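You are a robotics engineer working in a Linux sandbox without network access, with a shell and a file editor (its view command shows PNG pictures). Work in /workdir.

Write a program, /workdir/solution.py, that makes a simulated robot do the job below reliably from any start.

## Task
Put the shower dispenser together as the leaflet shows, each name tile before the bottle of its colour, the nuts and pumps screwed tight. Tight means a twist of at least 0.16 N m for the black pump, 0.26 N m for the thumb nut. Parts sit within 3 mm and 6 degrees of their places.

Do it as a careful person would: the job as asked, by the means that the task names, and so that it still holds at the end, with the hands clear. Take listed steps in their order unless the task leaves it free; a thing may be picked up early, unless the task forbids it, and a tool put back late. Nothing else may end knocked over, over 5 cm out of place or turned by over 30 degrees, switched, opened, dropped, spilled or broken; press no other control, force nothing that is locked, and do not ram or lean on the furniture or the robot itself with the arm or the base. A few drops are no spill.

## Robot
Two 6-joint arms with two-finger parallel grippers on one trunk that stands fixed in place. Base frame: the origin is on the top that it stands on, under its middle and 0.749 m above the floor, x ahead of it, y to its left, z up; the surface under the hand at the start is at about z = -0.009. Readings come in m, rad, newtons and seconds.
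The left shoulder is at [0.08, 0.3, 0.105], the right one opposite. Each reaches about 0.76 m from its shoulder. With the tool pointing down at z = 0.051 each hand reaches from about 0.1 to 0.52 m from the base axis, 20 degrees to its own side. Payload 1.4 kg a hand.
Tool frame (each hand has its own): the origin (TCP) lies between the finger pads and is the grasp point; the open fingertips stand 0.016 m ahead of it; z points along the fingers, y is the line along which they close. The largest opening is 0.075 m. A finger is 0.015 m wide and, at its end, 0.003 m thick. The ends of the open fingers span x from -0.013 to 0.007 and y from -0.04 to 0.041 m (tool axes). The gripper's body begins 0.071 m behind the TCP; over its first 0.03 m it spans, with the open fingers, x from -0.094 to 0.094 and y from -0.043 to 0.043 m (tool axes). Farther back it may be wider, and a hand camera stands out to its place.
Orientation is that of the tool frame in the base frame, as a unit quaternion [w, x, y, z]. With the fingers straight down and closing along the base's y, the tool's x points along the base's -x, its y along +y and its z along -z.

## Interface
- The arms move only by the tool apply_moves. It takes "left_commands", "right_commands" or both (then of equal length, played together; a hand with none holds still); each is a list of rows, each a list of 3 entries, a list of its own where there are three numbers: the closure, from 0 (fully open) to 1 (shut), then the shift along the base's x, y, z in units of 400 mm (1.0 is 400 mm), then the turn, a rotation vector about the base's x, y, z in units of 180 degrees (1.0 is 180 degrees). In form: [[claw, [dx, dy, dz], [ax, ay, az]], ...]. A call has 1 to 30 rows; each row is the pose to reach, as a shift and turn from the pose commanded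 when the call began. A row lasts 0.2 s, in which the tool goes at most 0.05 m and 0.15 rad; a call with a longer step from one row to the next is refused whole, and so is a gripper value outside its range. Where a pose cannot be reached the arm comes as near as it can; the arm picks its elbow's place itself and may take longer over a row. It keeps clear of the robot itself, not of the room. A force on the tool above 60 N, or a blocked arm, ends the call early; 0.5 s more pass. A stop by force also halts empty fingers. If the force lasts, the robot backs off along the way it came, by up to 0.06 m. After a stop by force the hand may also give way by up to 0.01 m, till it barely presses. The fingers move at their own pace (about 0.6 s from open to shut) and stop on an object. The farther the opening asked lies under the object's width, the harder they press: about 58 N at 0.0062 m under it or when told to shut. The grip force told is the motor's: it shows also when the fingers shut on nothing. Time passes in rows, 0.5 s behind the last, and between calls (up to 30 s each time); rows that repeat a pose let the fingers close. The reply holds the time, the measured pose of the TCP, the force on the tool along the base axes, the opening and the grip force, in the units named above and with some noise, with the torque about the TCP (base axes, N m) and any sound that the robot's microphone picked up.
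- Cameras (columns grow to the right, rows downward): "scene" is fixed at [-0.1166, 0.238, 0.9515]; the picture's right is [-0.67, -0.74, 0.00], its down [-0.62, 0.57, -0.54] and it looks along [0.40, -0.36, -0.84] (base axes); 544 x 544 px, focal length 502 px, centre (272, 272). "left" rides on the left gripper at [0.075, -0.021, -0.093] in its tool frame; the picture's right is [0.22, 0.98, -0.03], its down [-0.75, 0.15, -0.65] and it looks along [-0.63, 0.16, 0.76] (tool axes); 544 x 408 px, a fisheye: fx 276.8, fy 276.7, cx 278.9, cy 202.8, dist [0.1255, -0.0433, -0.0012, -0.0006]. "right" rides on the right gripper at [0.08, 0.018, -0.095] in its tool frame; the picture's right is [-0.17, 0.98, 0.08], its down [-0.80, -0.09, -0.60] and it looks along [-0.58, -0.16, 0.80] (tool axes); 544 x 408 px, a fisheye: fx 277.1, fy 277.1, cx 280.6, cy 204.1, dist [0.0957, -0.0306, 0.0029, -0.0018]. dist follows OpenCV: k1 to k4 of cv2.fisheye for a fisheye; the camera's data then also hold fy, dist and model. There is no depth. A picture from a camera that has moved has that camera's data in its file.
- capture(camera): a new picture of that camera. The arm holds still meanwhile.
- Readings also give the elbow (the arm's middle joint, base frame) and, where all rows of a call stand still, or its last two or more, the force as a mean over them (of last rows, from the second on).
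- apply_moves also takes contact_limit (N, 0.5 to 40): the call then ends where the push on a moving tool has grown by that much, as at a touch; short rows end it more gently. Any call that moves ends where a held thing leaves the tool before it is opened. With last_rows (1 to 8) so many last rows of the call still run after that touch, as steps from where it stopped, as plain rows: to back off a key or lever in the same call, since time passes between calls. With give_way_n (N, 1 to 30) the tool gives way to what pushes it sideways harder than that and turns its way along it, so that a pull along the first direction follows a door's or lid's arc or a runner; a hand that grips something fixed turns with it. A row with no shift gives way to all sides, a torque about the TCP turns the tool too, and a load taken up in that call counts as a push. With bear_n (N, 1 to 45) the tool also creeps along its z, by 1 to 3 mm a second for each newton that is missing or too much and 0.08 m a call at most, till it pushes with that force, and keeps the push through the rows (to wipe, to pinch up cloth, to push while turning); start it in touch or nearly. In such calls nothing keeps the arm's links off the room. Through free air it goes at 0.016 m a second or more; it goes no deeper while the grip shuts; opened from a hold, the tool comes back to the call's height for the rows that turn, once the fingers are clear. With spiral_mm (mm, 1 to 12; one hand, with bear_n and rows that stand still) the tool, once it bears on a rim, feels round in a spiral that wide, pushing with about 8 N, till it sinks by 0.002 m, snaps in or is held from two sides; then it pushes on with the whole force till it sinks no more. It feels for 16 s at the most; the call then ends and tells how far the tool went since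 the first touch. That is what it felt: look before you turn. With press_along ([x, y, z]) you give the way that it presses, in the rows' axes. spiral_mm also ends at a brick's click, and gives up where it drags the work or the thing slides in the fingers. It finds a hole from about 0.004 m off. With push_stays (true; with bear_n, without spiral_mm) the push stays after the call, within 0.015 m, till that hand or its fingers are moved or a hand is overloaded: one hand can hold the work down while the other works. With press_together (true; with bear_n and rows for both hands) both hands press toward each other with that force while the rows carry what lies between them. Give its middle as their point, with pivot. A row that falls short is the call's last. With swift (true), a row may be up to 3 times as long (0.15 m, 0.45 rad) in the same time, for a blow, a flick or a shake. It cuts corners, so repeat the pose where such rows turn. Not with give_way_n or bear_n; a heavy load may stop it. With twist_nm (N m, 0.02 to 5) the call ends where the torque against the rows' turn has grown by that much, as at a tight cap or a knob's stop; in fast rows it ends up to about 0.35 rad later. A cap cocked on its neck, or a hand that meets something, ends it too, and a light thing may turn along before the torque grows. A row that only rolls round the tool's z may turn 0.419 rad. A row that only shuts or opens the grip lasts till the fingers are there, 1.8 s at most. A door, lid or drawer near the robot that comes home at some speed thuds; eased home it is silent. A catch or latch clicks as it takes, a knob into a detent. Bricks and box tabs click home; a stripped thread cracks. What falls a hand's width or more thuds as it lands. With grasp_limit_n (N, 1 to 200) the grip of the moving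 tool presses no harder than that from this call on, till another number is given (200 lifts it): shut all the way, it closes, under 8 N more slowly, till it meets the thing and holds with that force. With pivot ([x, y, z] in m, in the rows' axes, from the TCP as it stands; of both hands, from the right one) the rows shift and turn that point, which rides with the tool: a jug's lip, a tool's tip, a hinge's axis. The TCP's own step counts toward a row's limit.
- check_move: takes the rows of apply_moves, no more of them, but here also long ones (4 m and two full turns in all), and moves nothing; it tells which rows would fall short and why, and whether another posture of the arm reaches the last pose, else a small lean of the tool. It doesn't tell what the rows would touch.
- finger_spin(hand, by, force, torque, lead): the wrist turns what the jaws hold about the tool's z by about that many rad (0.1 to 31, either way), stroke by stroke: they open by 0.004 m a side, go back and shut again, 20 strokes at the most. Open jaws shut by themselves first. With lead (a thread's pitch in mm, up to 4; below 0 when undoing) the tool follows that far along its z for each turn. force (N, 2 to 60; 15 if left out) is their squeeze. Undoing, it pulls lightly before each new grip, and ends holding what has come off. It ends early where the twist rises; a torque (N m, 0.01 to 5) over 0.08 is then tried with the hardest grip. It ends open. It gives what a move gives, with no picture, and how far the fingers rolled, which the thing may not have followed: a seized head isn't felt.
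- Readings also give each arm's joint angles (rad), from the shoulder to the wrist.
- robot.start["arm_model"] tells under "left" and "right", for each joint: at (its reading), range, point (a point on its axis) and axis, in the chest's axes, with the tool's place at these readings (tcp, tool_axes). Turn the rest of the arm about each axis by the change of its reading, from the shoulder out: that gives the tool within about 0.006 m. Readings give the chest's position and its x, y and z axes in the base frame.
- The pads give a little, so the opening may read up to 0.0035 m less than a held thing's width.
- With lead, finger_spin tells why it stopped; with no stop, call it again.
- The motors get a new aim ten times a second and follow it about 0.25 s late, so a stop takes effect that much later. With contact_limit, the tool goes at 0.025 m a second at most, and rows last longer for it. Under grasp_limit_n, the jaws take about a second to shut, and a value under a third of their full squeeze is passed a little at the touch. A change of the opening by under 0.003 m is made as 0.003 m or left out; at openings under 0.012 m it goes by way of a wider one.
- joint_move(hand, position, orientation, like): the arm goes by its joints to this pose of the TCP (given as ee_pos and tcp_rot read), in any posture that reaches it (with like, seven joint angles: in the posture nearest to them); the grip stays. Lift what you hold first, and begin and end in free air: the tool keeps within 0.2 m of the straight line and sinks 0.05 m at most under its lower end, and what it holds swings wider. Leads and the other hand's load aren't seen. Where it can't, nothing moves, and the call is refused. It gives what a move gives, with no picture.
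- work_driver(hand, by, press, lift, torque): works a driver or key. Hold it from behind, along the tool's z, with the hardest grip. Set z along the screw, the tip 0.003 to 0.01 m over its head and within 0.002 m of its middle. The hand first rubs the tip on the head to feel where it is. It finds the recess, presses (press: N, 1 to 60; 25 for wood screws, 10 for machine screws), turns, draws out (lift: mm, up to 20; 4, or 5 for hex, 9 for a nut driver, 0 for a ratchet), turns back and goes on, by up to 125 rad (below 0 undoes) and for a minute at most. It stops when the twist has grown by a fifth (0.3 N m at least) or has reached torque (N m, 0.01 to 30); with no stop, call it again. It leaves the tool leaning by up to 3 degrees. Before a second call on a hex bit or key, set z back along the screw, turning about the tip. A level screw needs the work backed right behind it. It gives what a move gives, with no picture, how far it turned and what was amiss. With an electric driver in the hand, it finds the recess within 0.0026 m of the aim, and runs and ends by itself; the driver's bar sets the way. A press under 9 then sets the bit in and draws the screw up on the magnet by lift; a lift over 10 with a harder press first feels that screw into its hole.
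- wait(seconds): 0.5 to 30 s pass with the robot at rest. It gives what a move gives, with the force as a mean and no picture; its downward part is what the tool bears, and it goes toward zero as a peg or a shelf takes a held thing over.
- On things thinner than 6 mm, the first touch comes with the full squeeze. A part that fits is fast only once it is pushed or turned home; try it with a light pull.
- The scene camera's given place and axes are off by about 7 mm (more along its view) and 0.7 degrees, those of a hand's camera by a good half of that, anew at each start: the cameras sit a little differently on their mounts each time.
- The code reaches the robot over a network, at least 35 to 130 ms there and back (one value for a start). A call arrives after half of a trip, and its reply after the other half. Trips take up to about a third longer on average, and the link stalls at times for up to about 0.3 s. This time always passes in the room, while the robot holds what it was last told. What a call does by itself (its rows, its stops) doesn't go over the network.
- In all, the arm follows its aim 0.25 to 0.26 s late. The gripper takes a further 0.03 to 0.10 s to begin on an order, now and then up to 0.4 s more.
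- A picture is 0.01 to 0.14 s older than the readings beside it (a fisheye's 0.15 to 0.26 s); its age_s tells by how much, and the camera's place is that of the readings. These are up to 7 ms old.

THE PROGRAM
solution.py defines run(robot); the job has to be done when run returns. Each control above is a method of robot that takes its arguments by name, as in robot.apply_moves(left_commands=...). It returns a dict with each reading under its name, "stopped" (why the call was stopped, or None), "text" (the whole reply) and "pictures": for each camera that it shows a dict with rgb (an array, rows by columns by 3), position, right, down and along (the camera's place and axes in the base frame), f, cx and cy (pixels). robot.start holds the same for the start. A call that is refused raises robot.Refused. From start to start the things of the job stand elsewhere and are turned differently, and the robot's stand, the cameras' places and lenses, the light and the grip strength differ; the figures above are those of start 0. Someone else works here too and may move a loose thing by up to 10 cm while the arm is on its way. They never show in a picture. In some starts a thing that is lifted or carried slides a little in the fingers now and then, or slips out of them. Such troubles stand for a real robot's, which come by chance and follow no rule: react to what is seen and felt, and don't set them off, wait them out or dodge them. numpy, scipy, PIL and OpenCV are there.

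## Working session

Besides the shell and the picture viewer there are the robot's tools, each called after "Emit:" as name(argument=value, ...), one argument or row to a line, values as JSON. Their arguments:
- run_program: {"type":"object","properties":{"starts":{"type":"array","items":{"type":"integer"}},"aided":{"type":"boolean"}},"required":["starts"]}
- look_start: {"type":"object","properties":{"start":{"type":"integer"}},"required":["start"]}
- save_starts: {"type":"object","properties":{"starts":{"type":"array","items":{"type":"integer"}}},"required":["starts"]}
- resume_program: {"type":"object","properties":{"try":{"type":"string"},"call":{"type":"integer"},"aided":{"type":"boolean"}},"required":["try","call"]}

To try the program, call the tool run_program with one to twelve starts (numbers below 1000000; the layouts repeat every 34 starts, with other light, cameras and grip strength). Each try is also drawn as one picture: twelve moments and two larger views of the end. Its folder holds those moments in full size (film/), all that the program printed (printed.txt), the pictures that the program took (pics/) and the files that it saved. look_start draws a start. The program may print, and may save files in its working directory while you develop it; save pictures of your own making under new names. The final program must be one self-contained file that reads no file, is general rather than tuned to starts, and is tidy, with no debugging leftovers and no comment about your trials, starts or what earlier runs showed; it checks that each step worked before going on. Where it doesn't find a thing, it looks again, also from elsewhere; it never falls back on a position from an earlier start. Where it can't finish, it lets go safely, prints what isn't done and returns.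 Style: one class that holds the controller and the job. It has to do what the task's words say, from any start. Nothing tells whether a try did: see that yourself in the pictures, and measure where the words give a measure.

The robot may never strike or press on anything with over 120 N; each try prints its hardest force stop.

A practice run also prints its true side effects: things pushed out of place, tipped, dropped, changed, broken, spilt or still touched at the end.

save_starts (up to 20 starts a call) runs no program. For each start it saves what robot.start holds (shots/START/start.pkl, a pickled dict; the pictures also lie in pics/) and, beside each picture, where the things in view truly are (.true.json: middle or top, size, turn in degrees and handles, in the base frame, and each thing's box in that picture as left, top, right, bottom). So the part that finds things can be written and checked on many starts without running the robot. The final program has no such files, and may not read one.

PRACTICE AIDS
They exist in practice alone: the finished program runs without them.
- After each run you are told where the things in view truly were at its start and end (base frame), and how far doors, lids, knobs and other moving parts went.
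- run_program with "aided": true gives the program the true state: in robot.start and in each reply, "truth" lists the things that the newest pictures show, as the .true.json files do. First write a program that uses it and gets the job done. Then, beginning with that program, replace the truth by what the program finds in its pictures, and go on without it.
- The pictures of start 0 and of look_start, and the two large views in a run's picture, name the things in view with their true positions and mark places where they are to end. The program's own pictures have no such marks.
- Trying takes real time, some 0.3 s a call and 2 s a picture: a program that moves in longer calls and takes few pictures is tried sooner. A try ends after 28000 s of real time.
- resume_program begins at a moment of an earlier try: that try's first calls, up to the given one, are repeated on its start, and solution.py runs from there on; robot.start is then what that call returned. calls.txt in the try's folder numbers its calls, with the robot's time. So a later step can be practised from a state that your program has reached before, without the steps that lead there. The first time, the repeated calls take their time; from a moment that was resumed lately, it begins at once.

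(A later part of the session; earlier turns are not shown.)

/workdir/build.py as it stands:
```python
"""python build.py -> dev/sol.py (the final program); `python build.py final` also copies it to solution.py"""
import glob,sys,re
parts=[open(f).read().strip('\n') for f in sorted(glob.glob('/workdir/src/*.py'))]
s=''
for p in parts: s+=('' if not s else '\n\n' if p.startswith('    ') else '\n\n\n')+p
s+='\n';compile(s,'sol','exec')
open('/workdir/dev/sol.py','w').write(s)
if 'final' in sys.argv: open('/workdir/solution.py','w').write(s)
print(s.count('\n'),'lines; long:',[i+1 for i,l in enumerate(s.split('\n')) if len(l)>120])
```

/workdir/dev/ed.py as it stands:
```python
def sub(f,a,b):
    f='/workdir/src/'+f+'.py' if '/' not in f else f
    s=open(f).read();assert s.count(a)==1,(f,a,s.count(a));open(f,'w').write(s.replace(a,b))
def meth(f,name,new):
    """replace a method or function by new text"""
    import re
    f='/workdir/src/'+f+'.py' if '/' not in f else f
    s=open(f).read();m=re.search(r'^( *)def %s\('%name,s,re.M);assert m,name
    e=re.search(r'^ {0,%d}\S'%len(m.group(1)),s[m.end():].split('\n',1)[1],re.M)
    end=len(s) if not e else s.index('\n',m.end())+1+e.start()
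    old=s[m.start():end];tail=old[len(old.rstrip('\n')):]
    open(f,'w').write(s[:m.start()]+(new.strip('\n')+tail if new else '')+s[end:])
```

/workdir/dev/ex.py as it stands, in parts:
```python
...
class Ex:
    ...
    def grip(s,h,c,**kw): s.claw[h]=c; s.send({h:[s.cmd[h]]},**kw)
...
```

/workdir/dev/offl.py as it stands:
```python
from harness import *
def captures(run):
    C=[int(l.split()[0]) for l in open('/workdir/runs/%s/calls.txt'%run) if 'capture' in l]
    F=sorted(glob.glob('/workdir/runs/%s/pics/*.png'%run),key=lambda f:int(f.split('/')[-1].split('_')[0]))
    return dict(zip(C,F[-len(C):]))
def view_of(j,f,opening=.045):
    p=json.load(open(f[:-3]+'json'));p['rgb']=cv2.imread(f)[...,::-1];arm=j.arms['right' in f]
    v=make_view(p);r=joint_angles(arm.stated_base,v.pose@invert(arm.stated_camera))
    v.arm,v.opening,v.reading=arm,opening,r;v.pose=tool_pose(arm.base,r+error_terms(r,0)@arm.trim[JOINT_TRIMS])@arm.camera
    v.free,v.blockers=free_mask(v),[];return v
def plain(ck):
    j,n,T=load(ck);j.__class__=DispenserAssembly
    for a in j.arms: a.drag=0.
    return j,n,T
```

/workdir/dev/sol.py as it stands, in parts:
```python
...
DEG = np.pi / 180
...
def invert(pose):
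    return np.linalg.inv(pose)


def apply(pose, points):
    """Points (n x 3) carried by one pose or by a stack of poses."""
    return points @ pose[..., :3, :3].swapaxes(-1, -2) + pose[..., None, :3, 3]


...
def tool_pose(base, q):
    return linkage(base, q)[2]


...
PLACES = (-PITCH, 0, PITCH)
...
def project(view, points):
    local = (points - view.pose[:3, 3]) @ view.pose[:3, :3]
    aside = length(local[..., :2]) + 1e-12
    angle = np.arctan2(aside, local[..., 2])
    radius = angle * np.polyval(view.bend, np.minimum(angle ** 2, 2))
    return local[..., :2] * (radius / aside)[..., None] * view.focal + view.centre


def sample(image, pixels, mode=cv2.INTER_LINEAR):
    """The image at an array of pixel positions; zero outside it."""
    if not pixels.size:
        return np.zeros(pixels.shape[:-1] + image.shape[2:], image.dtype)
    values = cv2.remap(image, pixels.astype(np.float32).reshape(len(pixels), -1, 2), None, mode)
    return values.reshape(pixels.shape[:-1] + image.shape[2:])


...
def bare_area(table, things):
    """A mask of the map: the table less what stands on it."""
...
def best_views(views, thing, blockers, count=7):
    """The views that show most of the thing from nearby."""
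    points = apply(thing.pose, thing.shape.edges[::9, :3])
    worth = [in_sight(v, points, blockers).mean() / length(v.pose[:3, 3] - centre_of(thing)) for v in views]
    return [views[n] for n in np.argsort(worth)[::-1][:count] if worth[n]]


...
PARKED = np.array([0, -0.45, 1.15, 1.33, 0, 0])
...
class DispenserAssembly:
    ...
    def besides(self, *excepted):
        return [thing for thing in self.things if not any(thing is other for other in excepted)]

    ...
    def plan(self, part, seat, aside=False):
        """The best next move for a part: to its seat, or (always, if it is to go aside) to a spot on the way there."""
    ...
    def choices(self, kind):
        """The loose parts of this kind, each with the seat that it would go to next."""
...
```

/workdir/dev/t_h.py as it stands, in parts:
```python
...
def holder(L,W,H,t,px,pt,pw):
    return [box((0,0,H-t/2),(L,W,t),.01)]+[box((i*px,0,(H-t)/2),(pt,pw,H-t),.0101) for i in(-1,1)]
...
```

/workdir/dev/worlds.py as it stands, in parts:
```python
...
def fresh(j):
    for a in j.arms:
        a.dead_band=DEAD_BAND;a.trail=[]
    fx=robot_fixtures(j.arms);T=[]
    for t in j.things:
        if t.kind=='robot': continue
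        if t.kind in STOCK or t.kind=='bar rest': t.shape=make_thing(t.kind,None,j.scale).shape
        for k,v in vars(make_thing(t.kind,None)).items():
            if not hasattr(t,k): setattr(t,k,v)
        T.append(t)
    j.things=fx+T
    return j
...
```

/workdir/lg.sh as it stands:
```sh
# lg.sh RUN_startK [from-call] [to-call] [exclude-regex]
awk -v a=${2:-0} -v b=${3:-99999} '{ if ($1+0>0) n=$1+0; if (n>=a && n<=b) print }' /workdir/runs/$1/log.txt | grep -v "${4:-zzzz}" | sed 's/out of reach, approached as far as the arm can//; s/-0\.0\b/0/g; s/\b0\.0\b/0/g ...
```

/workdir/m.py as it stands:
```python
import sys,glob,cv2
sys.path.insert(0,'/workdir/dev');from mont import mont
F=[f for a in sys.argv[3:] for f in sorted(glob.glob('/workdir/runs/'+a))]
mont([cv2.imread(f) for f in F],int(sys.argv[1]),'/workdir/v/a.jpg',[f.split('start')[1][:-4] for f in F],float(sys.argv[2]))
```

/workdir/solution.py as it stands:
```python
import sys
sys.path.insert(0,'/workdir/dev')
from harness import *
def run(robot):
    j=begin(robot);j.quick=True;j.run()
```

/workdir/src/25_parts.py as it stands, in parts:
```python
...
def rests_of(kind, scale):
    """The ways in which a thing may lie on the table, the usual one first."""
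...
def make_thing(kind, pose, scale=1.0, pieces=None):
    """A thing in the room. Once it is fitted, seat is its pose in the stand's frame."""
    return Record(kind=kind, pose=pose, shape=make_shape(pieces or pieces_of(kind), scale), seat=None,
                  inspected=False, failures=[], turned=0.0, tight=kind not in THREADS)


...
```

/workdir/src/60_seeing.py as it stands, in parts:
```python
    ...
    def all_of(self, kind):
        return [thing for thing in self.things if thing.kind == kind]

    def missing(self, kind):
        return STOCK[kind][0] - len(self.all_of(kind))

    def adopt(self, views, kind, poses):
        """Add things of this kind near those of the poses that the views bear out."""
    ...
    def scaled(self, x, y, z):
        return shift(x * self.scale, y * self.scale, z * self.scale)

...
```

```bash
cd /workdir && cat src/10_arm.py src/30_vision.py src/40_finding.py
```

```text
# ---------------------------------------------------------------- the arms
# Joint angles q: swing, shoulder, elbow, wrist pitch, wrist yaw, roll.
# side is 1 for the left arm and -1 for the right one.

UPPER_ARM, FOREARM, WRIST, ELBOW_BEND = 0.264, 0.2522, 0.074, 0.2402
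TCP_FROM_WRIST = np.array([0.044, 0.0, 0.1663])
JOINT_LOW = np.array([-2.58, -1.53, 0.3, -1.535, -1.5, -2.055])
JOINT_HIGH = np.array([2.58, 2.05, 3.05, 1.535, 1.5, 2.055])
# The widest opening of the fingers, and by how much they open wider than what they take.
FULL_OPENING, SPARE = 0.075, 0.012
# How far a joint's command must lead it, backward and forward, to overcome its friction; what share of its load
# adds to that friction; and by what share of the lead the joint jerks when it comes free.
DEAD_BAND = np.array([(0.8, 0.85, 0.85, 1.35, 0.95, 0.95), (0.65, 0.4, 0.45, 1.3, 0.95, 0.95)]) * DEG
LOAD_FRICTION = np.array([[0.175], [0.125]])
JERK = np.array([0.08, 0.14, 0.12, 0.07, 0.06, 0.05])
STIFFNESS = np.array([80, 80, 80, 40, 10, 10])
JOINT_SETS = np.array(list(itertools.product((0, 1), repeat=6))[1:])
# Expected value and spread of what is calibrated: six joint offsets, four flexes under weight and
# three plays; the camera's shift and turn on its mount; the shift and turn of the arm's base.
JOINT_TRIMS, CAMERA_TRIMS, BASE_TRIMS = np.s_[:13], np.s_[13:19], np.s_[19:]
TRIM_MEAN = np.r_[np.zeros(6), np.array([0.035, 0.03, 0.19, 0.18, 0.09, 0.05, 0.18]) * DEG,
                  np.zeros(6), 0, 0, 0.005, 0, -DEG, 0]
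TRIM_SPREAD = np.r_[np.array([0.4, 0.5, 1, 1.7, 1.5, 2.5, 0.015, 0.02, 0.05, 0.07, 0.04, 0.06, 0.1]) * DEG,
                    0.005, 0.003, 0.005, np.full(3, 0.25 * DEG), 0.01, 0.004, 0.006, np.array([0.2, 0.4, 0.1]) * DEG]


def linkage(base, q):
    """A point on each joint's axis, these axes, and the tool's pose."""
    swing, shoulder, elbow, pitch, yaw, roll = np.moveaxis(np.asarray(q, float), -1, 0)
    plane = base @ turn("z", swing)
    out, across, up, origin = np.moveaxis(plane[..., :3, :], -1, 0)
    points = [origin, origin + 0.02 * out]
    for size, angle in ((UPPER_ARM, shoulder), (FOREARM, shoulder + elbow - ELBOW_BEND),
                        (WRIST, shoulder + elbow + pitch)):
        points.append(points[-1] + size * (np.sin(angle)[..., None] * out + np.cos(angle)[..., None] * up))
    wrist = plane @ turn("y", shoulder + elbow + pitch)
    tool = wrist @ turn("x", yaw) @ turn("z", roll)
    tool[..., :3, 3] = points[-1] + tool[..., :3, :3] @ TCP_FROM_WRIST
    axes = [up, across, across, across, wrist[..., :3, 0], tool[..., :3, 2]]
    return np.stack(points + points[-1:], -2), np.stack(axes, -2), tool


def tool_pose(base, q):
    return linkage(base, q)[2]


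def joint_angles(base, tool):
    """Inverse kinematics, elbow up; NaN where the pose is too far away."""
    tool = invert(base) @ tool
    wrist = tool[..., :3, 3] - tool[..., :3, :3] @ TCP_FROM_WRIST
    swing = np.arctan2(wrist[..., 1], wrist[..., 0])
    local = turn("z", -swing) @ tool
    slope = np.arctan2(local[..., 0, 2], local[..., 2, 2]) % (2 * np.pi)
    out = length(wrist[..., :2]) - 0.02 - WRIST * np.sin(slope)
    up = wrist[..., 2] - WRIST * np.cos(slope)
    cosine = (out ** 2 + up ** 2 - UPPER_ARM ** 2 - FOREARM ** 2) / (2 * UPPER_ARM * FOREARM)
    bend = np.arccos(np.where(np.abs(cosine) <= 1, cosine, np.nan))
    shoulder = np.arctan2(out, up) - np.arctan2(FOREARM * np.sin(bend), UPPER_ARM + FOREARM * cosine)
    return np.stack([swing, shoulder, bend + ELBOW_BEND, slope - shoulder - bend - ELBOW_BEND,
                     -np.arcsin(np.clip(local[..., 1, 2], -1, 1)),
                     np.arctan2(local[..., 1, 0], local[..., 1, 1])], -1)


def jacobian(base, q, point):
    """Shift (rows 0-2) and turn (rows 3-5) of a point of the hand for each joint."""
    points, axes, _ = linkage(base, q)
    return np.r_[np.cross(axes, point - points).T, axes.T]


def load_on(q):
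    """The torque that the arm's weight puts on each joint."""
    points, axes, tool = linkage(shift(), q)
    masses = np.array([1.47, 0.98, 0.47, 0.4, 0.7])
    centres = np.array([points[1:3].mean(0), points[2:4].mean(0), points[4], points[4] + 0.036 * tool[:3, 2],
                        points[4] + tool[:3, :3] @ [0.005, 0, 0.07]])
    return 9.81 * masses @ np.tril(dot(np.cross(axes, Z), centres[:, None] - points), 1)


def error_terms(q, heading):
    """Matrix from the joint trims to the true joint angles less the readings."""
    load = load_on(q)
    play = np.diag([-heading, 0, 0, np.tanh(load[3] / 0.1), np.tanh(load[4] / 0.1), 0])
    return np.c_[np.eye(6), np.diag(load)[:, 1:5], play[:, [0, 3, 4]]]


def lead_for(arm, q, ways):
    """What to add to the command of joints that are to move in these ways (from -1 to 1), for rows of angles."""
    bands = DEAD_BAND + arm.drag + [LOAD_FRICTION * np.abs(load_on(row)) / STIFFNESS for row in q]
    return ways * np.where(ways > 0, bands[:, 1], bands[:, 0])


def finger_balls(opening):
    """Balls (x, y, z, radius) that fill the two fingers, in the tool frame."""
    rows = ((0.014, 0.002, (-0.008, -0.002, 0.004)), (0.007, 0.0025, (-0.013, -0.005, 0.003)),
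            (-0.002, 0.0035, (-0.02, -0.009, 0.002)), (-0.012, 0.0045, (-0.028, -0.014, 0.001)),
            (-0.024, 0.007, (-0.037, -0.019, -0.001)), (-0.038, 0.01, (-0.048, -0.026, -0.003)),
            (-0.056, 0.014, (-0.07, -0.05, -0.028, -0.006)), (-0.068, 0.009, (-0.092,)))
    return np.array([(x, sign * (opening / 2 + radius), z, radius)
                     for sign in (1, -1) for z, radius, places in rows for x in places])


def hand_balls(side, opening):
    """Balls that fill the fingers, the gripper's body and its camera."""
    plate = [(x, y, -0.084, 0.014) for x in (-0.083, -0.058, -0.033, -0.008) for y in (-0.03, 0, 0.03)]
    motor = [(-0.044, 0, z, 0.033) for z in (-0.11, -0.14, -0.175)]
    stalk = [(x, -0.2 * x * side, -0.122, 0.012) for x in (0, 0.025, 0.05)]
    return np.r_[finger_balls(opening), plate, motor, stalk, [(0.087, -0.017 * side, -0.108, 0.024)]]


def carry(poses, balls):
    """The balls, once for each pose."""
    return np.dstack([apply(poses, balls[:, :3]), np.tile(balls[:, 3], (len(poses), 1))])


def link_balls(points, axes):
    """Balls that fill the arm from the shoulder to the wrist, in the base frame."""
    shoulder, elbow, knuckle, wrist = (points[..., i, :] for i in range(1, 5))
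    crown = elbow + 0.06 * unit(np.cross(knuckle - elbow, axes[..., 1, :]))
    centres = ([shoulder + k * (elbow - shoulder) for k in (0, 0.27, 0.52, 0.76, 1)]
               + [crown + k * (knuckle - crown) for k in (0.15, 0.36, 0.57, 0.78, 1)]
               + [wrist + 0.07 * unit(np.cross(wrist - knuckle, axes[..., 1, :]))])
    centres = np.stack(centres, -2)
    radii = np.array([0.045, 0.042, 0.042, 0.042, 0.055, 0.055, 0.04, 0.04, 0.04, 0.045, 0.042])
    return np.concatenate([centres, np.broadcast_to(radii[:, None], centres.shape[:-1] + (1,))], -1)


def subdivide(path, step):
    """The joint path, less its start, in steps of at most step (m) and 3 * step (rad) of the tool."""
    steps = []
    for start, end in zip(path, path[1:]):
        poses = tool_pose(shift(), np.linspace(start, end, 9))
        change = np.diff(poses, axis=0)
        fastest = max(length(change[:, :3, 3]).max(), length(length(change[:, :3, :3])).max() / 18 ** 0.5)
        steps.extend(np.linspace(start, end, int(8.2 * fastest / step) + 2)[1:])
    return np.array(steps)
# ---------------------------------------------------------------- pictures

def make_view(picture):
    """A picture with its lens and its camera's pose as the robot reads it."""
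    pose = shift(*picture["position"])
    left, _, right = np.linalg.svd(np.c_[picture["right"], picture["down"], picture["along"]])
    pose[:3, :3] = left @ right
    return Record(rgb=cv2.GaussianBlur(np.asarray(picture["rgb"], np.uint8), (0, 0), 0.6), pose=pose,
                  focal=np.array([picture["f"], picture["fy"]]),
                  centre=np.array([picture["cx"], picture["cy"]]), bend=np.r_[picture["dist"][::-1], 1])


def project(view, points):
    local = (points - view.pose[:3, 3]) @ view.pose[:3, :3]
    aside = length(local[..., :2]) + 1e-12
    angle = np.arctan2(aside, local[..., 2])
    radius = angle * np.polyval(view.bend, np.minimum(angle ** 2, 2))
    return local[..., :2] * (radius / aside)[..., None] * view.focal + view.centre


def sample(image, pixels, mode=cv2.INTER_LINEAR):
    """The image at an array of pixel positions; zero outside it."""
    if not pixels.size:
        return np.zeros(pixels.shape[:-1] + image.shape[2:], image.dtype)
    values = cv2.remap(image, pixels.astype(np.float32).reshape(len(pixels), -1, 2), None, mode)
    return values.reshape(pixels.shape[:-1] + image.shape[2:])


def free_mask(view):
    """Non-zero where the picture shows neither the hand nor its own border."""
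    mask = np.zeros(view.rgb.shape[:2], np.uint8)
    mask[3:-3, 3:-3] = 1
    rows, columns = np.indices(mask.shape)
    mask[np.hypot(columns - view.centre[0], rows - view.centre[1]) > 1.1 * view.focal[0]] = 0
    tool, opening = view.pose @ invert(view.arm.camera), view.opening
    sections = ((0.016, -0.006, 0.003), (-0.012, -0.03, 0.008), (-0.06, -0.075, 0.028), (-0.08, -0.075, 0.028))
    hulls = [[(x, sign * (opening / 2 + y), z) for z, back, thick in pair for x in (back, 0.0055) for y in (0, thick)]
             for sign in (1, -1) for pair in zip(sections, sections[1:])]
    hulls.append(list(itertools.product((-0.1, 0.005), (-0.06, 0, 0.06), (-0.06, -0.2))))
    for hull in hulls:
        outline = cv2.convexHull(project(view, apply(tool, np.array(hull))).round().astype(np.int32))
        cv2.fillConvexPoly(mask, outline, 0)
    return cv2.erode(mask, np.ones((5, 5), np.uint8))


def in_sight(view, points, blockers=()):
    """Which points the view shows, given things that may hide them."""
    seen, blockers = sample(view.free, project(view, points), cv2.INTER_NEAREST) > 0, [*blockers, *view.blockers]
    if seen.any() and blockers:
        eye, middle = view.pose[:3, 3], points[seen].mean(0)
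        centres = np.array([centre_of(thing) for thing in blockers]) - eye
        along = np.clip(centres @ unit(middle - eye), 0, length(middle - eye))
        aside = length(centres - along[:, None] * unit(middle - eye)) - length(points[seen] - middle).max()
        for thing, distance in zip(blockers, aside):
            if distance < thing.shape.radius:
                seen[seen] = ~hidden_by(thing.shape, thing.pose, eye, points[seen], 0.001)
    return seen


def outline(view, shape, pose, blockers=()):
    """The shape's visible edge points, their outward normals in the picture and their contrasts."""
    eye = (view.pose[:3, 3] - pose[:3, 3]) @ pose[:3, :3]
    points, tangent, face, beyond, rounding, contrast = np.split(shape.edges, [3, 6, 9, 12, 13], 1)
    toward = unit(eye - points)
    outward = np.cross(tangent, toward)
    crease = (dot(beyond, toward) > 0) & (dot(beyond, face) < 0.5)
    seen = (dot(face, toward) >= 0) & (length(outward) > 0.3) & ~(crease & (rounding[:, 0] > 0))
    seen &= ~(crease & ((dot(beyond, toward) > dot(face, toward)) | contrast.any(1)))
    outward = unit(outward)
    local = points + rounding * outward
    world = apply(pose, local)
    seen[seen] = in_sight(view, world[seen], blockers)
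    seen[seen] = ~hidden_by(shape, pose, view.pose[:3, 3], world[seen], -0.0018)
    pixels = project(view, world[seen])
    along = unit(project(view, apply(pose, local[seen] + 1e-4 * tangent[seen])) - pixels)
    return Record(view=view, points=local[seen], pixels=pixels, along=along,
                  normals=along[:, ::-1] * [-1, 1], contrast=contrast[seen], index=np.flatnonzero(seen))


def edge_strength(trace, offsets):
    """For each edge point, how much the picture looks like that edge at offsets along its normal."""
    steps = np.r_[offsets[0] - 1, offsets[0] - 0.5, offsets, offsets[-1] + 0.5, offsets[-1] + 1]
    pixels = trace.pixels[:, None] + steps[:, None] * trace.normals[:, None]
    lanes = np.array([sample(trace.view.rgb, pixels + k * trace.along[:, None]) for k in (-1.5, 0, 1.5)], np.float32)
    lanes /= lanes.mean((0, 2), keepdims=True) + 20
    profile = lanes.mean(0)
    across = profile[:, :-4] - profile[:, 4:]
    lengthwise = length(lanes[0] - lanes[2])[:, 2:-2] / 1.5
    strength = np.where(trace.contrast.any(1)[:, None], dot(across, trace.contrast[:, None]), length(across))
    free = sample(trace.view.free, pixels[:, 2:-2], cv2.INTER_NEAREST)
    return np.maximum(strength - lengthwise, 0) * free


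def edge_candidates(trace, reach, keep=3):
    """Offsets (px) and weights of the best few edges near each edge point."""
    offsets = np.arange(-np.ceil(reach), np.ceil(reach) + 0.1, 0.5)
    strength = edge_strength(trace, offsets)
    before, at, after = strength[:, :-2], strength[:, 1:-1], strength[:, 2:]
    peaks = np.where((at > before) & (at >= after) & (np.minimum(before, after) > 0), at, 0)
    places = offsets[1:-1] + 0.25 * (after - before) / np.maximum(2 * at - before - after, 1e-6) * (peaks > 0)
    best = np.argsort(-peaks, 1)[:, :keep]
    peaks = np.take_along_axis(peaks, best, 1)
    weights = peaks ** 2 / (peaks ** 2 + 0.06 ** 2) * np.sqrt(peaks / (peaks[:, :1] + 1e-9))
    return np.take_along_axis(places, best, 1), weights


def agreement(trace):
    """For each edge point, from 0 to 1, how well an edge in the picture bears it out."""
    places, weights = edge_candidates(trace, 3)
    return (weights * np.exp(-(places / 1.3) ** 2)).max(1)


def fit_outline(views, shape, pose, spread, reaches, blockers=(), growth=0.0):
    """Move the shape until its outline lies on edges of the pictures.

    spread (6 x n) spans the likely steps from the given pose, and growth is the likely
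    change in size; reaches (m) says how far to look for edges in each round. Gives the
    pose, the factor in size, the number of edge points in sight, and the share found of
    all of them and of those whose contrast is known.
    """
    spread = np.block([[spread, np.zeros((6, 1))], [np.zeros(spread.shape[1]), growth]])
    moved = np.zeros(spread.shape[1])
    start, pieces = pose, [(shape.solids, shape.edges)]
    for reach in reaches:
        traces = [t for t in (outline(v, shape, pose, blockers) for v in views) if len(t.points) > 3]
        if not traces:
            break
        for trace in traces:
            world = apply(pose, trace.points)
            span = max(2.0, reach * trace.view.focal[0] / length(world - trace.view.pose[:3, 3]).mean())
            trace.places, trace.weights = edge_candidates(trace, span)
            slope = dot(project(trace.view, world + 1e-4 * np.eye(3)[:, None]) - trace.pixels, trace.normals).T / 1e-4
            lever = world - pose[:3, 3]
            trace.slope = np.c_[slope, np.cross(lever, slope), dot(lever, slope)] @ spread
            trace.span = np.full((len(world), 1), span)
        slope, places, weights, span = (np.vstack([getattr(t, name) for t in traces])
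                                        for name in ("slope", "places", "weights", "span"))
        step = np.zeros_like(moved)
        for share in (0.7, 0.5, 0.35, 0.25, 0.25):
            width = np.maximum(share * span, 0.7)
            pull = weights * np.exp(-0.5 * ((places - (slope @ step)[:, None]) / width) ** 2)
            pull /= (pull.sum(1, keepdims=True) + 0.3) * width ** 2
            step = np.linalg.solve(slope.T @ (slope * pull.sum(1)[:, None]) + np.eye(len(step)),
                                   slope.T @ dot(pull, places) - moved)
        moved += step
        pose, shape = nudge(start, spread[:6] @ moved), make_shape(pieces, 1 + spread[6] @ moved)
    traces = [outline(view, shape, pose, blockers) for view in views]
    found, marked = np.hstack([(agreement(trace), trace.contrast.any(1)) for trace in traces] + [([], [])])
    return Record(pose=pose, factor=1 + spread[6] @ moved, count=len(found), share=found.sum() / (len(found) + 5),
                  marked_share=found @ marked / (marked.sum() + 5))
# ---------------------------------------------------------------- finding things

def flat(across, turning, up=0.0005, tipping=0.0):
    """Spread of a pose for fit_outline."""
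    return np.diag([across, across, up, tipping, tipping, turning])


def paint(mask, points, value):
    """Fill the points' hull in a mask of the table map."""
    cells = (points[:, 1::-1] - [MAP_Y[0], MAP_X[0]]) / CELL
    cv2.fillConvexPoly(mask, cv2.convexHull(cells.astype(np.int32)), value)


def bare_area(table, things):
    """A mask of the map: the table less what stands on it."""
    area = np.full((len(MAP_X), len(MAP_Y)), table is None, np.uint8)
    if table:
        paint(area, corners_of(table)[0], 1)
    for corners in itertools.chain(*map(corners_of, things)):
        if corners[:, 2].min() < 0.02 and corners[:, 2].max() > 0.0135:
            paint(area, corners, 0)
    return cv2.erode(area, np.ones((5, 5), np.uint8))


def mosaic(views, height, blockers):
    """The detail of all views, laid over each other on the table map raised to the given height."""
    total = np.zeros((len(MAP_X), len(MAP_Y), 3), np.float32)
    count = np.zeros(total.shape[:2], np.float32)
    solids = [corners for thing in blockers for corners in corners_of(thing) if corners[:, 2].max() > height + 0.02]
    for view in views:
        pixels, seen = map_pixels(view, height)
        eye = view.pose[:3, 3]
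        for corners in solids:
            drop = np.clip(eye[2] - corners[:, 2:], 0.05, eye[2] - height)
            paint(seen, eye + (corners - eye) * (eye[2] - height) / drop, 0)
        detail = np.log(view.rgb + np.float32(15))
        detail -= cv2.blur(detail, (31, 31))
        cv2.accumulate(sample(detail, pixels), total, seen)
        count += seen
    return total / (count[..., None] + 1)


def peaks_of(scores, count):
    """Rows and columns of the highest scores that lie apart."""
    for _ in range(count):
        cell = cv2.minMaxLoc(scores)[3]
        cv2.circle(scores, cell, 10, 0, -1)
        yield cell[::-1]


def plan_view(shape, rest):
    """Height of the resting shape's main outline from above, and its points, directions and contrasts."""
    above = Record(pose=shift(0.01, 0.02, 20) @ turn("x", np.pi), focal=1, centre=1, bend=[1], free=np.ones((3, 3)),
                   blockers=[])
    trace = outline(above, shape, rest)
    points = apply(rest, trace.points)
    level = np.abs(points[:, 2] - points[:, 2:]) < 0.009
    chosen = np.flatnonzero(level[level.sum(1).argmax()])
    chosen = chosen[np.linspace(0, len(chosen) - 1, min(len(chosen), 60)).astype(int)]
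    directions = np.arctan2(-trace.normals[chosen, 1], trace.normals[chosen, 0])
    return points[chosen, 2].mean(), points[chosen], directions, trace.contrast[chosen]


def likely_poses(views, shape, rest, yaws, area, blockers, count):
    """The poses on the table, within the area (a mask of the map), that fit the pictures best."""
    height, points, directions, contrasts = plan_view(shape, rest)
    detail = mosaic(views, height, blockers)
    along_x, along_y = (cv2.Sobel(detail, -1, dx, 1 - dx, scale=0.25) for dx in (0, 1))
    rows, columns = np.nonzero(area)
    top, bottom, left, right = rows.min(), rows.max() + 1, columns.min(), columns.max() + 1
    pad = int(length(points).max() / CELL) + 2

    @functools.cache
    def response(sector, contrast):
        cosine, sine = math.cos(sector * np.pi / 8), math.sin(sector * np.pi / 8)
        across, along = cosine * along_x + sine * along_y, cosine * along_y - sine * along_x
        if any(contrast):
            across, along = (cv2.transform(slope, -np.array([contrast])) for slope in (across, along))
        else:
            across, along = (np.sqrt(cv2.transform(slope ** 2, np.ones((1, 3)))) for slope in (across, along))
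        strength = cv2.dilate(np.maximum(across - np.abs(along), 0), None) ** 2
        return np.pad((255 * strength / (strength + 0.07 ** 2)).astype(np.uint8), pad)

    best = np.zeros((bottom - top, right - left), np.float32)
    best_yaw = np.zeros_like(best)
    sides = (directions * 2 / np.pi).round().astype(int) % 4
    for yaw in np.arange(*yaws, 2.5 / pad):
        cells = (apply(turn("z", yaw), points)[:, :2] / CELL).round().astype(int) + pad
        sectors = ((directions + yaw) * 8 / np.pi).round() % np.where(contrasts.any(1), 16, 8)
        sums = [np.full(best.shape, 1 + 40 * n, np.uint16) for n in np.bincount(sides)]
        for (i, j), side, sector, contrast in zip(cells, sides, sectors, contrasts):
            sums[side] += response(sector, tuple(contrast))[top + i:bottom + i, left + j:right + j]
        score = np.prod(sums, 0, np.float32)
        best_yaw[score > best] = yaw
        np.maximum(best, score, out=best)
    best *= area[top:bottom, left:right]
    return [shift(MAP_X[top + i], MAP_Y[left + j]) @ turn("z", float(best_yaw[i, j])) @ rest
            for i, j in peaks_of(best, count)]


def poses_by_darkness(views, shape, rest, yaws, area, blockers, count):
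    """The like for a black thing: its first solid lies on one of the darkest spots, and all turns are tried."""
    darkness = -cv2.GaussianBlur(mosaic(views, rest[2, 3], blockers).max(-1), (0, 0), 3) * area
    for i, j in peaks_of(darkness, count):
        poses = shift(MAP_X[i], MAP_Y[j]) @ turn("z", np.arange(*yaws, 0.26)) @ rest @ shift(*-shape.solids[0, :3])
        near = best_views(views, Record(shape=shape, pose=poses[0]), blockers, 5)
        yield max((fit_outline(near, shape, pose, flat(0.004, 0.15, 0.003, 0.1), (0.008, 0.005), blockers)
                   for pose in poses), key=lambda fit: fit.share).pose


def best_views(views, thing, blockers, count=7):
    """The views that show most of the thing from nearby."""
    points = apply(thing.pose, thing.shape.edges[::9, :3])
    worth = [in_sight(v, points, blockers).mean() / length(v.pose[:3, 3] - centre_of(thing)) for v in views]
    return [views[n] for n in np.argsort(worth)[::-1][:count] if worth[n]]


def fit_leaflet(views, table, blockers):
    """The best fit of the leaflet, which stands in the far half of the table."""
    guesses = [make_thing("leaflet", table.pose @ shift(x, y, 0.007) @ turn("x", LEAFLET_SLOPE))
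               for x, y in zip(*grid(np.linspace(-0.18, 0.18, 7), (0.1, 0.15, 0.2, 0.25)))]
    return max((fit_outline(best_views(views, guess, blockers), guess.shape, guess.pose, flat(0.04, 0.15, 0.002, 0.005),
                            (0.06, 0.04, 0.03, 0.02, 0.01, 0.006), blockers, 0.05) for guess in guesses),
               key=lambda fit: fit.share)


def best_roll(views, thing, blockers):
    """The thing's pose, turned about its own axis to where it fits the views best."""
    poses = thing.pose @ turn("z", np.arange(0, 360, 12) * DEG)
    return max(poses, key=lambda pose: sum((agreement(outline(v, thing.shape, pose, blockers)) - 0.25).sum()
                                           for v in views))


def redness_at(views, points, blockers):
    """A number that is high for orange, near zero for cream and low for teal."""
    seen = np.vstack([sample(v.rgb, project(v, points))[in_sight(v, points, blockers)] for v in views]) + 3.0
    return np.median(np.log(seen[:, 0] / seen[:, 1])) if len(seen) else 0.0


def redness_of(views, thing, blockers):
    points = thing.shape.centre + np.array([(-0.4, 0, 0.2), (0, 0, 0.25), (0.4, 0, 0.2)]) * thing.shape.high
    return redness_at(views, apply(thing.pose, points), blockers)


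def colour_order(views, leaflet, blockers):
    """For teal, cream and orange, the place (0 to 2 from the left) that step 2 of the leaflet gives it."""
    spots = apply(leaflet.pose, LEAFLET_BOTTLES * leaflet.shape.high)
    return np.argsort([redness_at(views, spot[None], blockers) for spot in spots])
```

```bash
cd /workdir/dev && python - <<'E'
from ed import *
sub('/workdir/dev/worlds.py',"a.dead_band=DEAD_BAND;a.trail=[]","a.drag=0.;a.trail=[]")
sub('/workdir/dev/worlds.py',"        T.append(t)","        t.failures=[];T.append(t)")
sub('/workdir/dev/offl.py',"    for a in j.arms: a.drag=0.\n","    for a in j.arms: a.drag=0.\n    for t in j.things:\n        if not isinstance(t.failures,list): t.failures=[]\n")
E
cd ..; ls runs/034_start16/ck_* | tail -20; ./lg.sh 034_start16 0 99999 'settle\|stand\|held' | tail -50
```

```text
runs/034_start16/ck_0454_take.pkl
runs/034_start16/ck_0600_take.pkl
runs/034_start16/ck_0777_mishap.pkl
runs/034_start16/ck_0820_take.pkl
runs/034_start16/ck_0841_search.pkl
runs/034_start16/ck_0847_take.pkl
runs/034_start16/ck_1043_mishap.pkl
runs/034_start16/ck_1064_take.pkl
runs/034_start16/ck_1333_mishap.pkl
runs/034_start16/ck_1353_take.pkl
runs/034_start16/ck_1382_take.pkl
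runs/034_start16/ck_1415_take.pkl
runs/034_start16/ck_1425_mishap.pkl
runs/034_start16/ck_1505_search.pkl
runs/034_start16/ck_1535_search.pkl
runs/034_start16/ck_1541_take.pkl
runs/034_start16/ck_1547_mishap.pkl
runs/034_start16/ck_1564_take.pkl
runs/034_start16/ck_1567_mishap.pkl
runs/034_start16/ck_1568_end.pkl
1272 t2371 OVER kin 3.4 [2.5 1.6 3.5 | 3.0 1.3 -0.1] black pump (-8 1) foot 44 yaw -65 tilt 5
1272 t2371 PECK pump mouth 9.4 3 True
1281 t2398 SEATED black pump (-8 -4) foot 44 yaw -64 tilt 0 want foot 42
1281 t2398 take pump left cost 8.1 lean -36 w29 [0.305 0.263 0.121] angle 108
1295 t2420 width 28.0 of 29.1
1298 t2428 stroke pump 0.29  black pump (3 6) foot 42 yaw 151 tilt 0
1298 t2428 take pump left cost 15.2 lean -36 w29 [0.305 0.263 0.122] angle 36
1304 t2439 width 28.0 of 29.1
1307 t2444 stroke pump 0.39  black pump (6 3) foot 42 yaw 116 tilt 0
1307 t2444 take pump right cost 21.0 lean -60 w19 [0.307 0.264 0.122] angle 48
1318 t2467 width 18.4 of 18.8
1321 t2473 stroke pump 0.52  black pump (6 -4) foot 42 yaw 57 tilt 0
1321 t2473 take pump left cost 8.1 lean -36 w29 [0.304 0.265 0.121] angle 96
1333 t2496 MISHAP pump the pump is not in the fingers as it should be @ advance screw stroke take check_grip
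1335 t2499 GIVEUP pump
1341 t2513 refit3 tile 0.69 [0.1 0.8 1.5 | 0.1 0.2 -0.6] true off 2 tilt 0/0
1347 t2525 refit3 tile 0.64 [0.2 0.5 0 | 0.1 -0.1 -0.1] true off 1 tilt 0/0
1353 t2540 refit3 tile 0.61 [0.6 0.5 -0.3 | 0.1 -0.1 -1.3] true off 3 tilt 0/0
1353 t2540 TAKE tile left cost 2.6 lean 35 w43 [0.157 0.52  0.006] 
1357 t2550 refit1 tile 0.83 [0.1 -1.8 -0.1 | 0 0 -0.1] true off 1 tilt 0/0
1362 t2558 width 42.4 of 43.3
1367 t2579 OVER kin 21.7 [1.2 -1.3 14.1 | -1.1 0.2 1.0] cream tile (-0 -1) foot 36 yaw 1 tilt 0
1369 t2581 OVER kin 19.6 [2.9 0.9 19.2 | -0.2 -0.7 0.6] cream tile (2 2) foot 41 yaw 1 tilt 1
1376 t2590 OVER kin -3.6 [0.1 -0.3 -3.4 | -0.7 3.0 0.2] cream tile (-0 -0) foot 17 yaw 0 tilt 3
1376 t2590 PECK tile mouth 11.3 1 True
1382 t2600 SEATED cream tile (-1 0) foot 15 yaw 0 tilt 0 want foot 15
1382 t2600 TAKE tile left cost 2.7 lean -45 w43 [0.146 0.591 0.005] 
1386 t2610 refit1 tile 0.59 [2.6 -0.3 0.5 | 0 0 2.6] true off 2 tilt 0/0
1389 t2615 width 42.4 of 43.3
1393 t2632 OVER kin 21.6 [-1.1 -0.8 22.5 | -1.2 1.3 -0.2] orange tile (-2 -3) foot 38 yaw -2 tilt 1
1395 t2634 OVER kin 18.3 [2.7 1.7 18.3 | -1.4 0 0.7] orange tile (3 -0) foot 33 yaw -1 tilt 1
1407 t2651 OVER kin 0.3 [-0.3 1.4 0.3 | -2.5 2.8 1.0] orange tile (1 0) foot 15 yaw -1 tilt 2
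1407 t2651 PECK tile mouth 11.3 1 True
1415 t2669 SEATED orange tile (-1 -0) foot 15 yaw 0 tilt 0 want foot 15
1415 t2669 TAKE tile left cost 2.7 lean 25 w43 [0.168 0.45  0.005] 
1419 t2681 refit1 tile 0.62 [0.1 0.4 0.1 | 0 0 0.1] true off 1 tilt 0/0
1422 t2686 width 42.4 of 43.3
1505 t2845 SEARCH tile 33 missing 1 -> 0
1512 t2864 refit3 tile 0.27 [-1.2 0.7 2.3 | 0 0 5.7] true off 219 tilt 90/0
1535 t2926 SEARCH tile 46 missing 1 -> 0
1541 t2941 refit3 tile 0.35 [0.9 -2.0 -0.3 | 0 -0.1 0.3] true off 221 tilt 0/1
1541 t2941 TAKE tile left cost 3.5 lean 25 w43 [0.171 0.45  0.007] 
1544 t2946 refit1 tile 0.43 [-2.5 -3.0 0.2 | 0 0 0.8] true off 220 tilt 0/1
1547 t2951 MISHAP tile the tile is not in the fingers as it should be @ advance take check_grip
1564 t2990 refit3 tile 0.32 [3.3 6.1 0.4 | 0 0.1 -2.2] true off 223 tilt 0/1
1564 t2990 TAKE tile left cost 4.0 lean -45 w43 [0.171 0.452 0.008] 
1567 t2996 refit1 tile 0.16 [10.6 3.9 0.1 | 0 0 10.7] true off 223 tilt 0/1
1567 t2996 MISHAP tile the tile is not where it was @ advance take
1567 t2996 GIVEUP tile
1568 t3000 END cpu 174 {'pump': np.int64(1), 'tile': 1}
```

```bash
cd /workdir && grep -n "drag\|failures" dev/worlds.py dev/offl.py; ls runs/034_start16/o_15* ; python m.py 3 0.6 '034_start16/o_15[14]*'
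```

```text
dev/worlds.py:7:        a.drag=0.;a.trail=[]
dev/worlds.py:14:        t.failures=[];T.append(t)
dev/offl.py:13:    for a in j.arms: a.drag=0.
dev/offl.py:15:        if not isinstance(t.failures,list): t.failures=[]
runs/034_start16/o_1512_refit0.jpg
runs/034_start16/o_1512_refit1.jpg
runs/034_start16/o_1512_refit2.jpg
runs/034_start16/o_1541_refit0.jpg
runs/034_start16/o_1541_refit1.jpg
runs/034_start16/o_1541_refit2.jpg
runs/034_start16/o_1544_refit0.jpg
runs/034_start16/o_1564_refit0.jpg
runs/034_start16/o_1564_refit1.jpg
runs/034_start16/o_1564_refit2.jpg
runs/034_start16/o_1567_refit0.jpg
```

View /workdir/v/a.jpg

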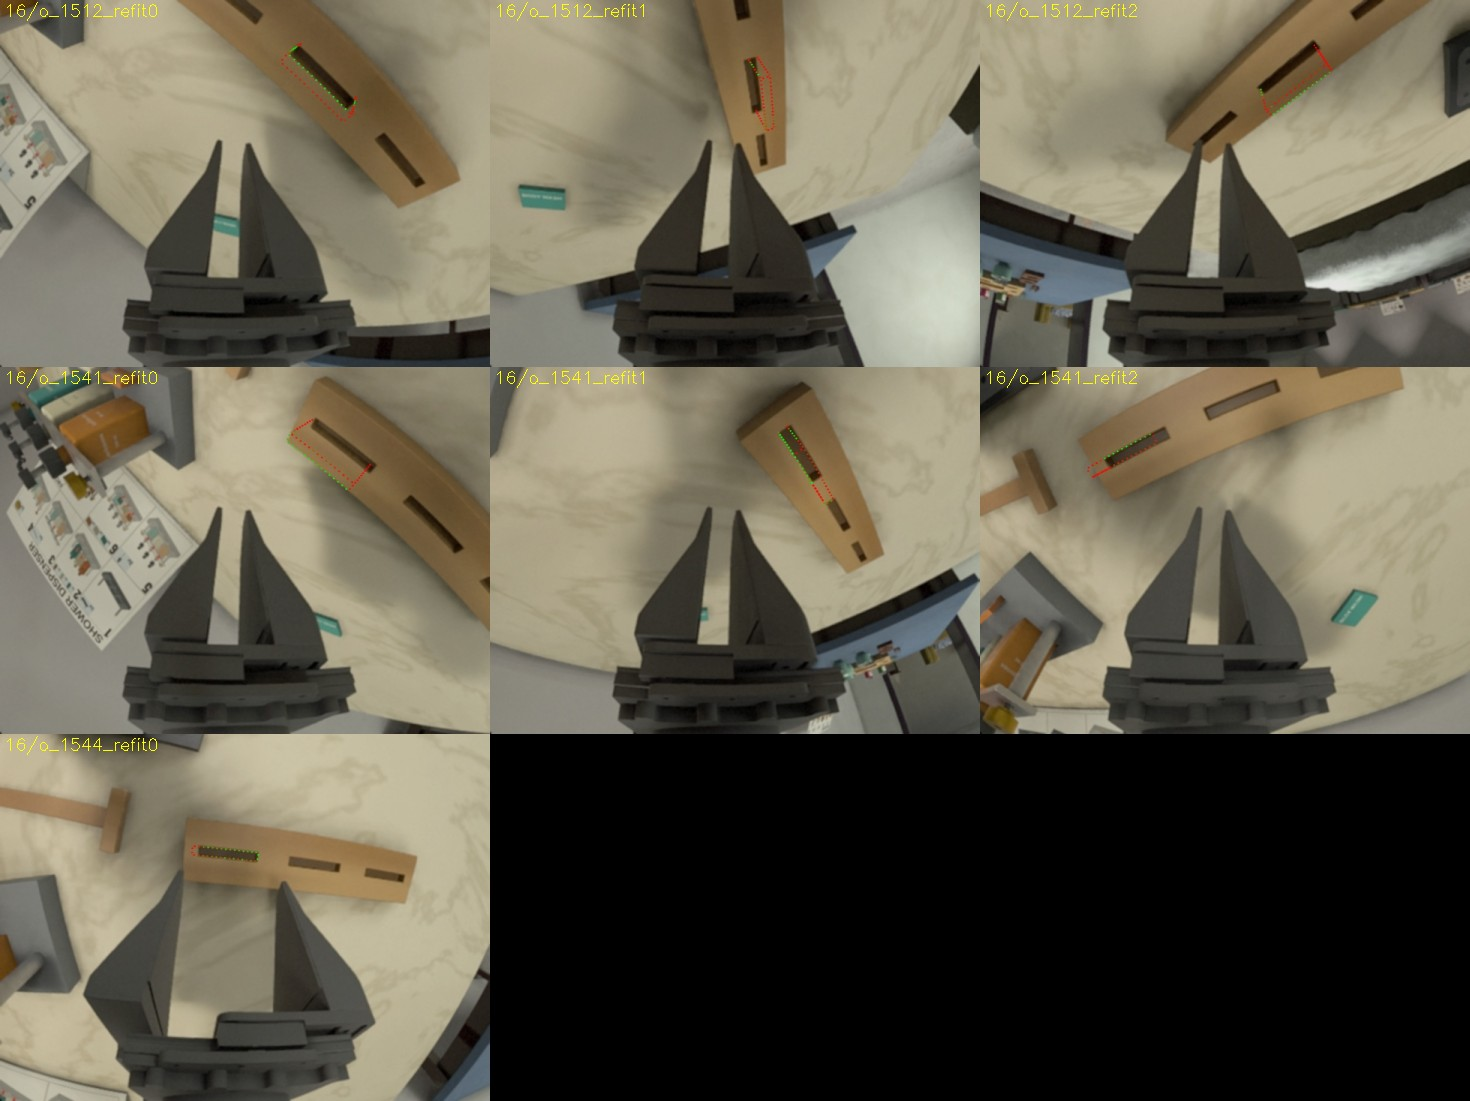

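```bash
cd /workdir/dev && python - <<'E'
from ed import *
meth('60_seeing','search','''
    def search(self, views, kind, ways=1):
        """Look through the views for what is missing of this kind, lying in its usual way or in more ways."""
        holders = self.all_of("tile holder") * (kind == "tile")
        poses = [holder.pose @ self.scaled(x, 0, 0.006) for holder in holders for x in PLACES]
        if self.missing(kind):
            shape, area = make_thing(kind, None, self.scale).shape, bare_area(self.table, self.things)
            finders = [(likely_poses, 8 * self.missing(kind))] + [(poses_by_darkness, 8)] * (kind == "pump")
            for rest in rests_of(kind, self.scale)[:ways * (ways > 1 or not holders)]:
                poses += [pose for finder, count in finders
                          for pose in finder(views, shape, rest, (0, 2 * np.pi), area, self.things, count)]
            self.adopt(views, kind, poses)
''')
E
cd .. && python build.py && cat > dev/t_tile.py <<'E'
from offl import *
for ck in ('034_start16/ck_1505*','034_start16/ck_1535*'):
    j,n,T=plain(ck);views=j.extra
    j.things=[t for t in j.things if not(t.kind=='tile' and t.seat is None)]
    r=j.refit
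    def refit(v,t,*a):
        s=r(v,t,*a);print('  %.2f'%s,t.pose[:3,3].round(3),round(t.pose[2,2],2));return s
    j.refit=refit
    t0=time.time();j.search(views,'tile',2);print(time.time()-t0,[(t.pose[:3,3].round(3),t.redness) for t in j.all_of('tile')])
    del j.refit
    for a in j.arms: a.q=PARKED.copy();a.tool=tool_pose(a.base,a.q)
    for it in range(4):
        m=min((j.plan(p,s) for p,s in j.choices('tile')),key=lambda m:m.cost)
        print(m.arm.name,m.cost,m.width,'lean',np.arctan2(m.grip[2,0],-m.grip[2,2])/DEG,(m.part.pose@m.grip).round(3),m.spot)
        if m.spot is None: break
        m.part.pose=m.spot
E
cd dev && python t_tile.py
```

```text
1824 lines; long: []
  0.45 [0.167 0.454 0.001] 1.0
  0.45 [0.157 0.52  0.002] 1.0
  0.35 [0.148 0.589 0.009] 1.0
  0.74 [0.368 0.611 0.004] 0.0
  0.74 [0.351 0.584 0.004] -0.0
  0.34 [-0.027  0.826  0.003] 0.0
  0.40 [0.169 0.376 0.002] 0.0
  0.38 [0.171 0.344 0.002] -0.0
  0.30 [-0.049  0.823  0.004] 0.0
  0.40 [ 0.37  -0.208 -0.005] 0.0
  0.29 [ 0.38   0.595 -0.003] -0.0
  0.36 [ 0.109  0.38  -0.007] 1.0
  0.38 [ 0.168  0.344 -0.004] 1.0
  0.12 [ 0.008  0.81  -0.003] 1.0
  0.30 [ 0.104 -0.386 -0.005] 1.0
  0.31 [ 0.172  0.404 -0.005] 1.0
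  0.14 [-0.062  0.805 -0.003] 1.0
  0.15 [ 0.086  0.407 -0.003] 1.0
  0.32 [ 0.368  0.001 -0.003] 1.0
1.8612747192382812 [(array([0.276, 0.179, 0.015]), np.float64(0.09898183354885098)), (array([0.255, 0.246, 0.015]), np.float64(0.4589537930591505)), (array([0.368, 0.611, 0.004]), np.float64(-0.48809737268843456))]
left inf 0.043251518350726735 lean -35.00000000000002 [[ 0.301 -0.85   0.433  0.353]
 [ 0.486  0.527  0.697  0.586]
 [-0.82   0.001  0.572 -0.002]
 [ 0.     0.     0.     1.   ]] None
  0.41 [0.17  0.452 0.008] 1.0
  0.31 [0.158 0.52  0.005] 1.0
  0.33 [0.148 0.589 0.008] 1.0
  0.76 [0.368 0.611 0.004] 0.0
  0.76 [0.351 0.584 0.004] -0.0
  0.32 [-0.027  0.826  0.003] 0.0
  0.35 [0.169 0.376 0.001] -0.0
  0.34 [0.171 0.345 0.001] 0.0
  0.29 [-0.048  0.823  0.004] 0.0
  0.26 [0.374 0.595 0.003] 0.0
  0.41 [ 0.37  -0.208 -0.005] -0.0
  0.29 [ 0.108  0.386 -0.009] 1.0
  0.34 [ 0.172  0.344 -0.004] 1.0
  0.11 [ 0.009  0.809 -0.   ] 1.0
  0.25 [ 0.108 -0.386 -0.001] 1.0
  0.37 [ 0.353 -0.195 -0.   ] 1.0
  0.13 [-0.063  0.802  0.002] 1.0
  0.27 [ 0.173  0.404 -0.007] 1.0
  0.08 [-0.031  0.78   0.007] 1.0
2.1634490489959717 [(array([0.276, 0.179, 0.015]), np.float64(0.09898183354885098)), (array([0.255, 0.246, 0.015]), np.float64(0.4589537930591505)), (array([0.351, 0.584, 0.004]), np.float64(-0.8661663446915865))]
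left inf 0.043251518350726735 lean -35.00000000000002 [[-0.307  0.847 -0.434  0.367]
 [-0.489 -0.532 -0.692  0.609]
 [-0.816 -0.     0.578 -0.002]
 [ 0.     0.     0.     1.   ]] None
```

```bash
cd /workdir/dev && cat > t_tile2.py <<'E'
from offl import *
j,n,T=plain('034_start16/ck_1535*');views=j.extra
j.things=[t for t in j.things if not(t.kind=='tile' and t.seat is None)]
j.search(views,'tile',2)
rows=[]
for t in j.all_of('tile'):
    V=best_views(views,t,j.besides(t),6);row=[]
    for v in V:
        side=np.sign((invert(t.pose)@v.pose)[1,3])
        x,z=np.meshgrid(np.linspace(-.028,.028,224)*-side,np.linspace(.04,-.006,184))
        P=apply(t.pose,np.c_[x.ravel(),np.full(x.size,side*.003),z.ravel()])
        row.append(sample(v.rgb,project(v,P).reshape(184,224,2),cv2.INTER_CUBIC)[...,::-1])
    while len(row)<6: row.append(0*row[0])
    rows.append(np.hstack(row))
cv2.imwrite('../v/a.jpg',gam(np.vstack(rows)))
E
python t_tile2.py
```

```text
(no output)
```

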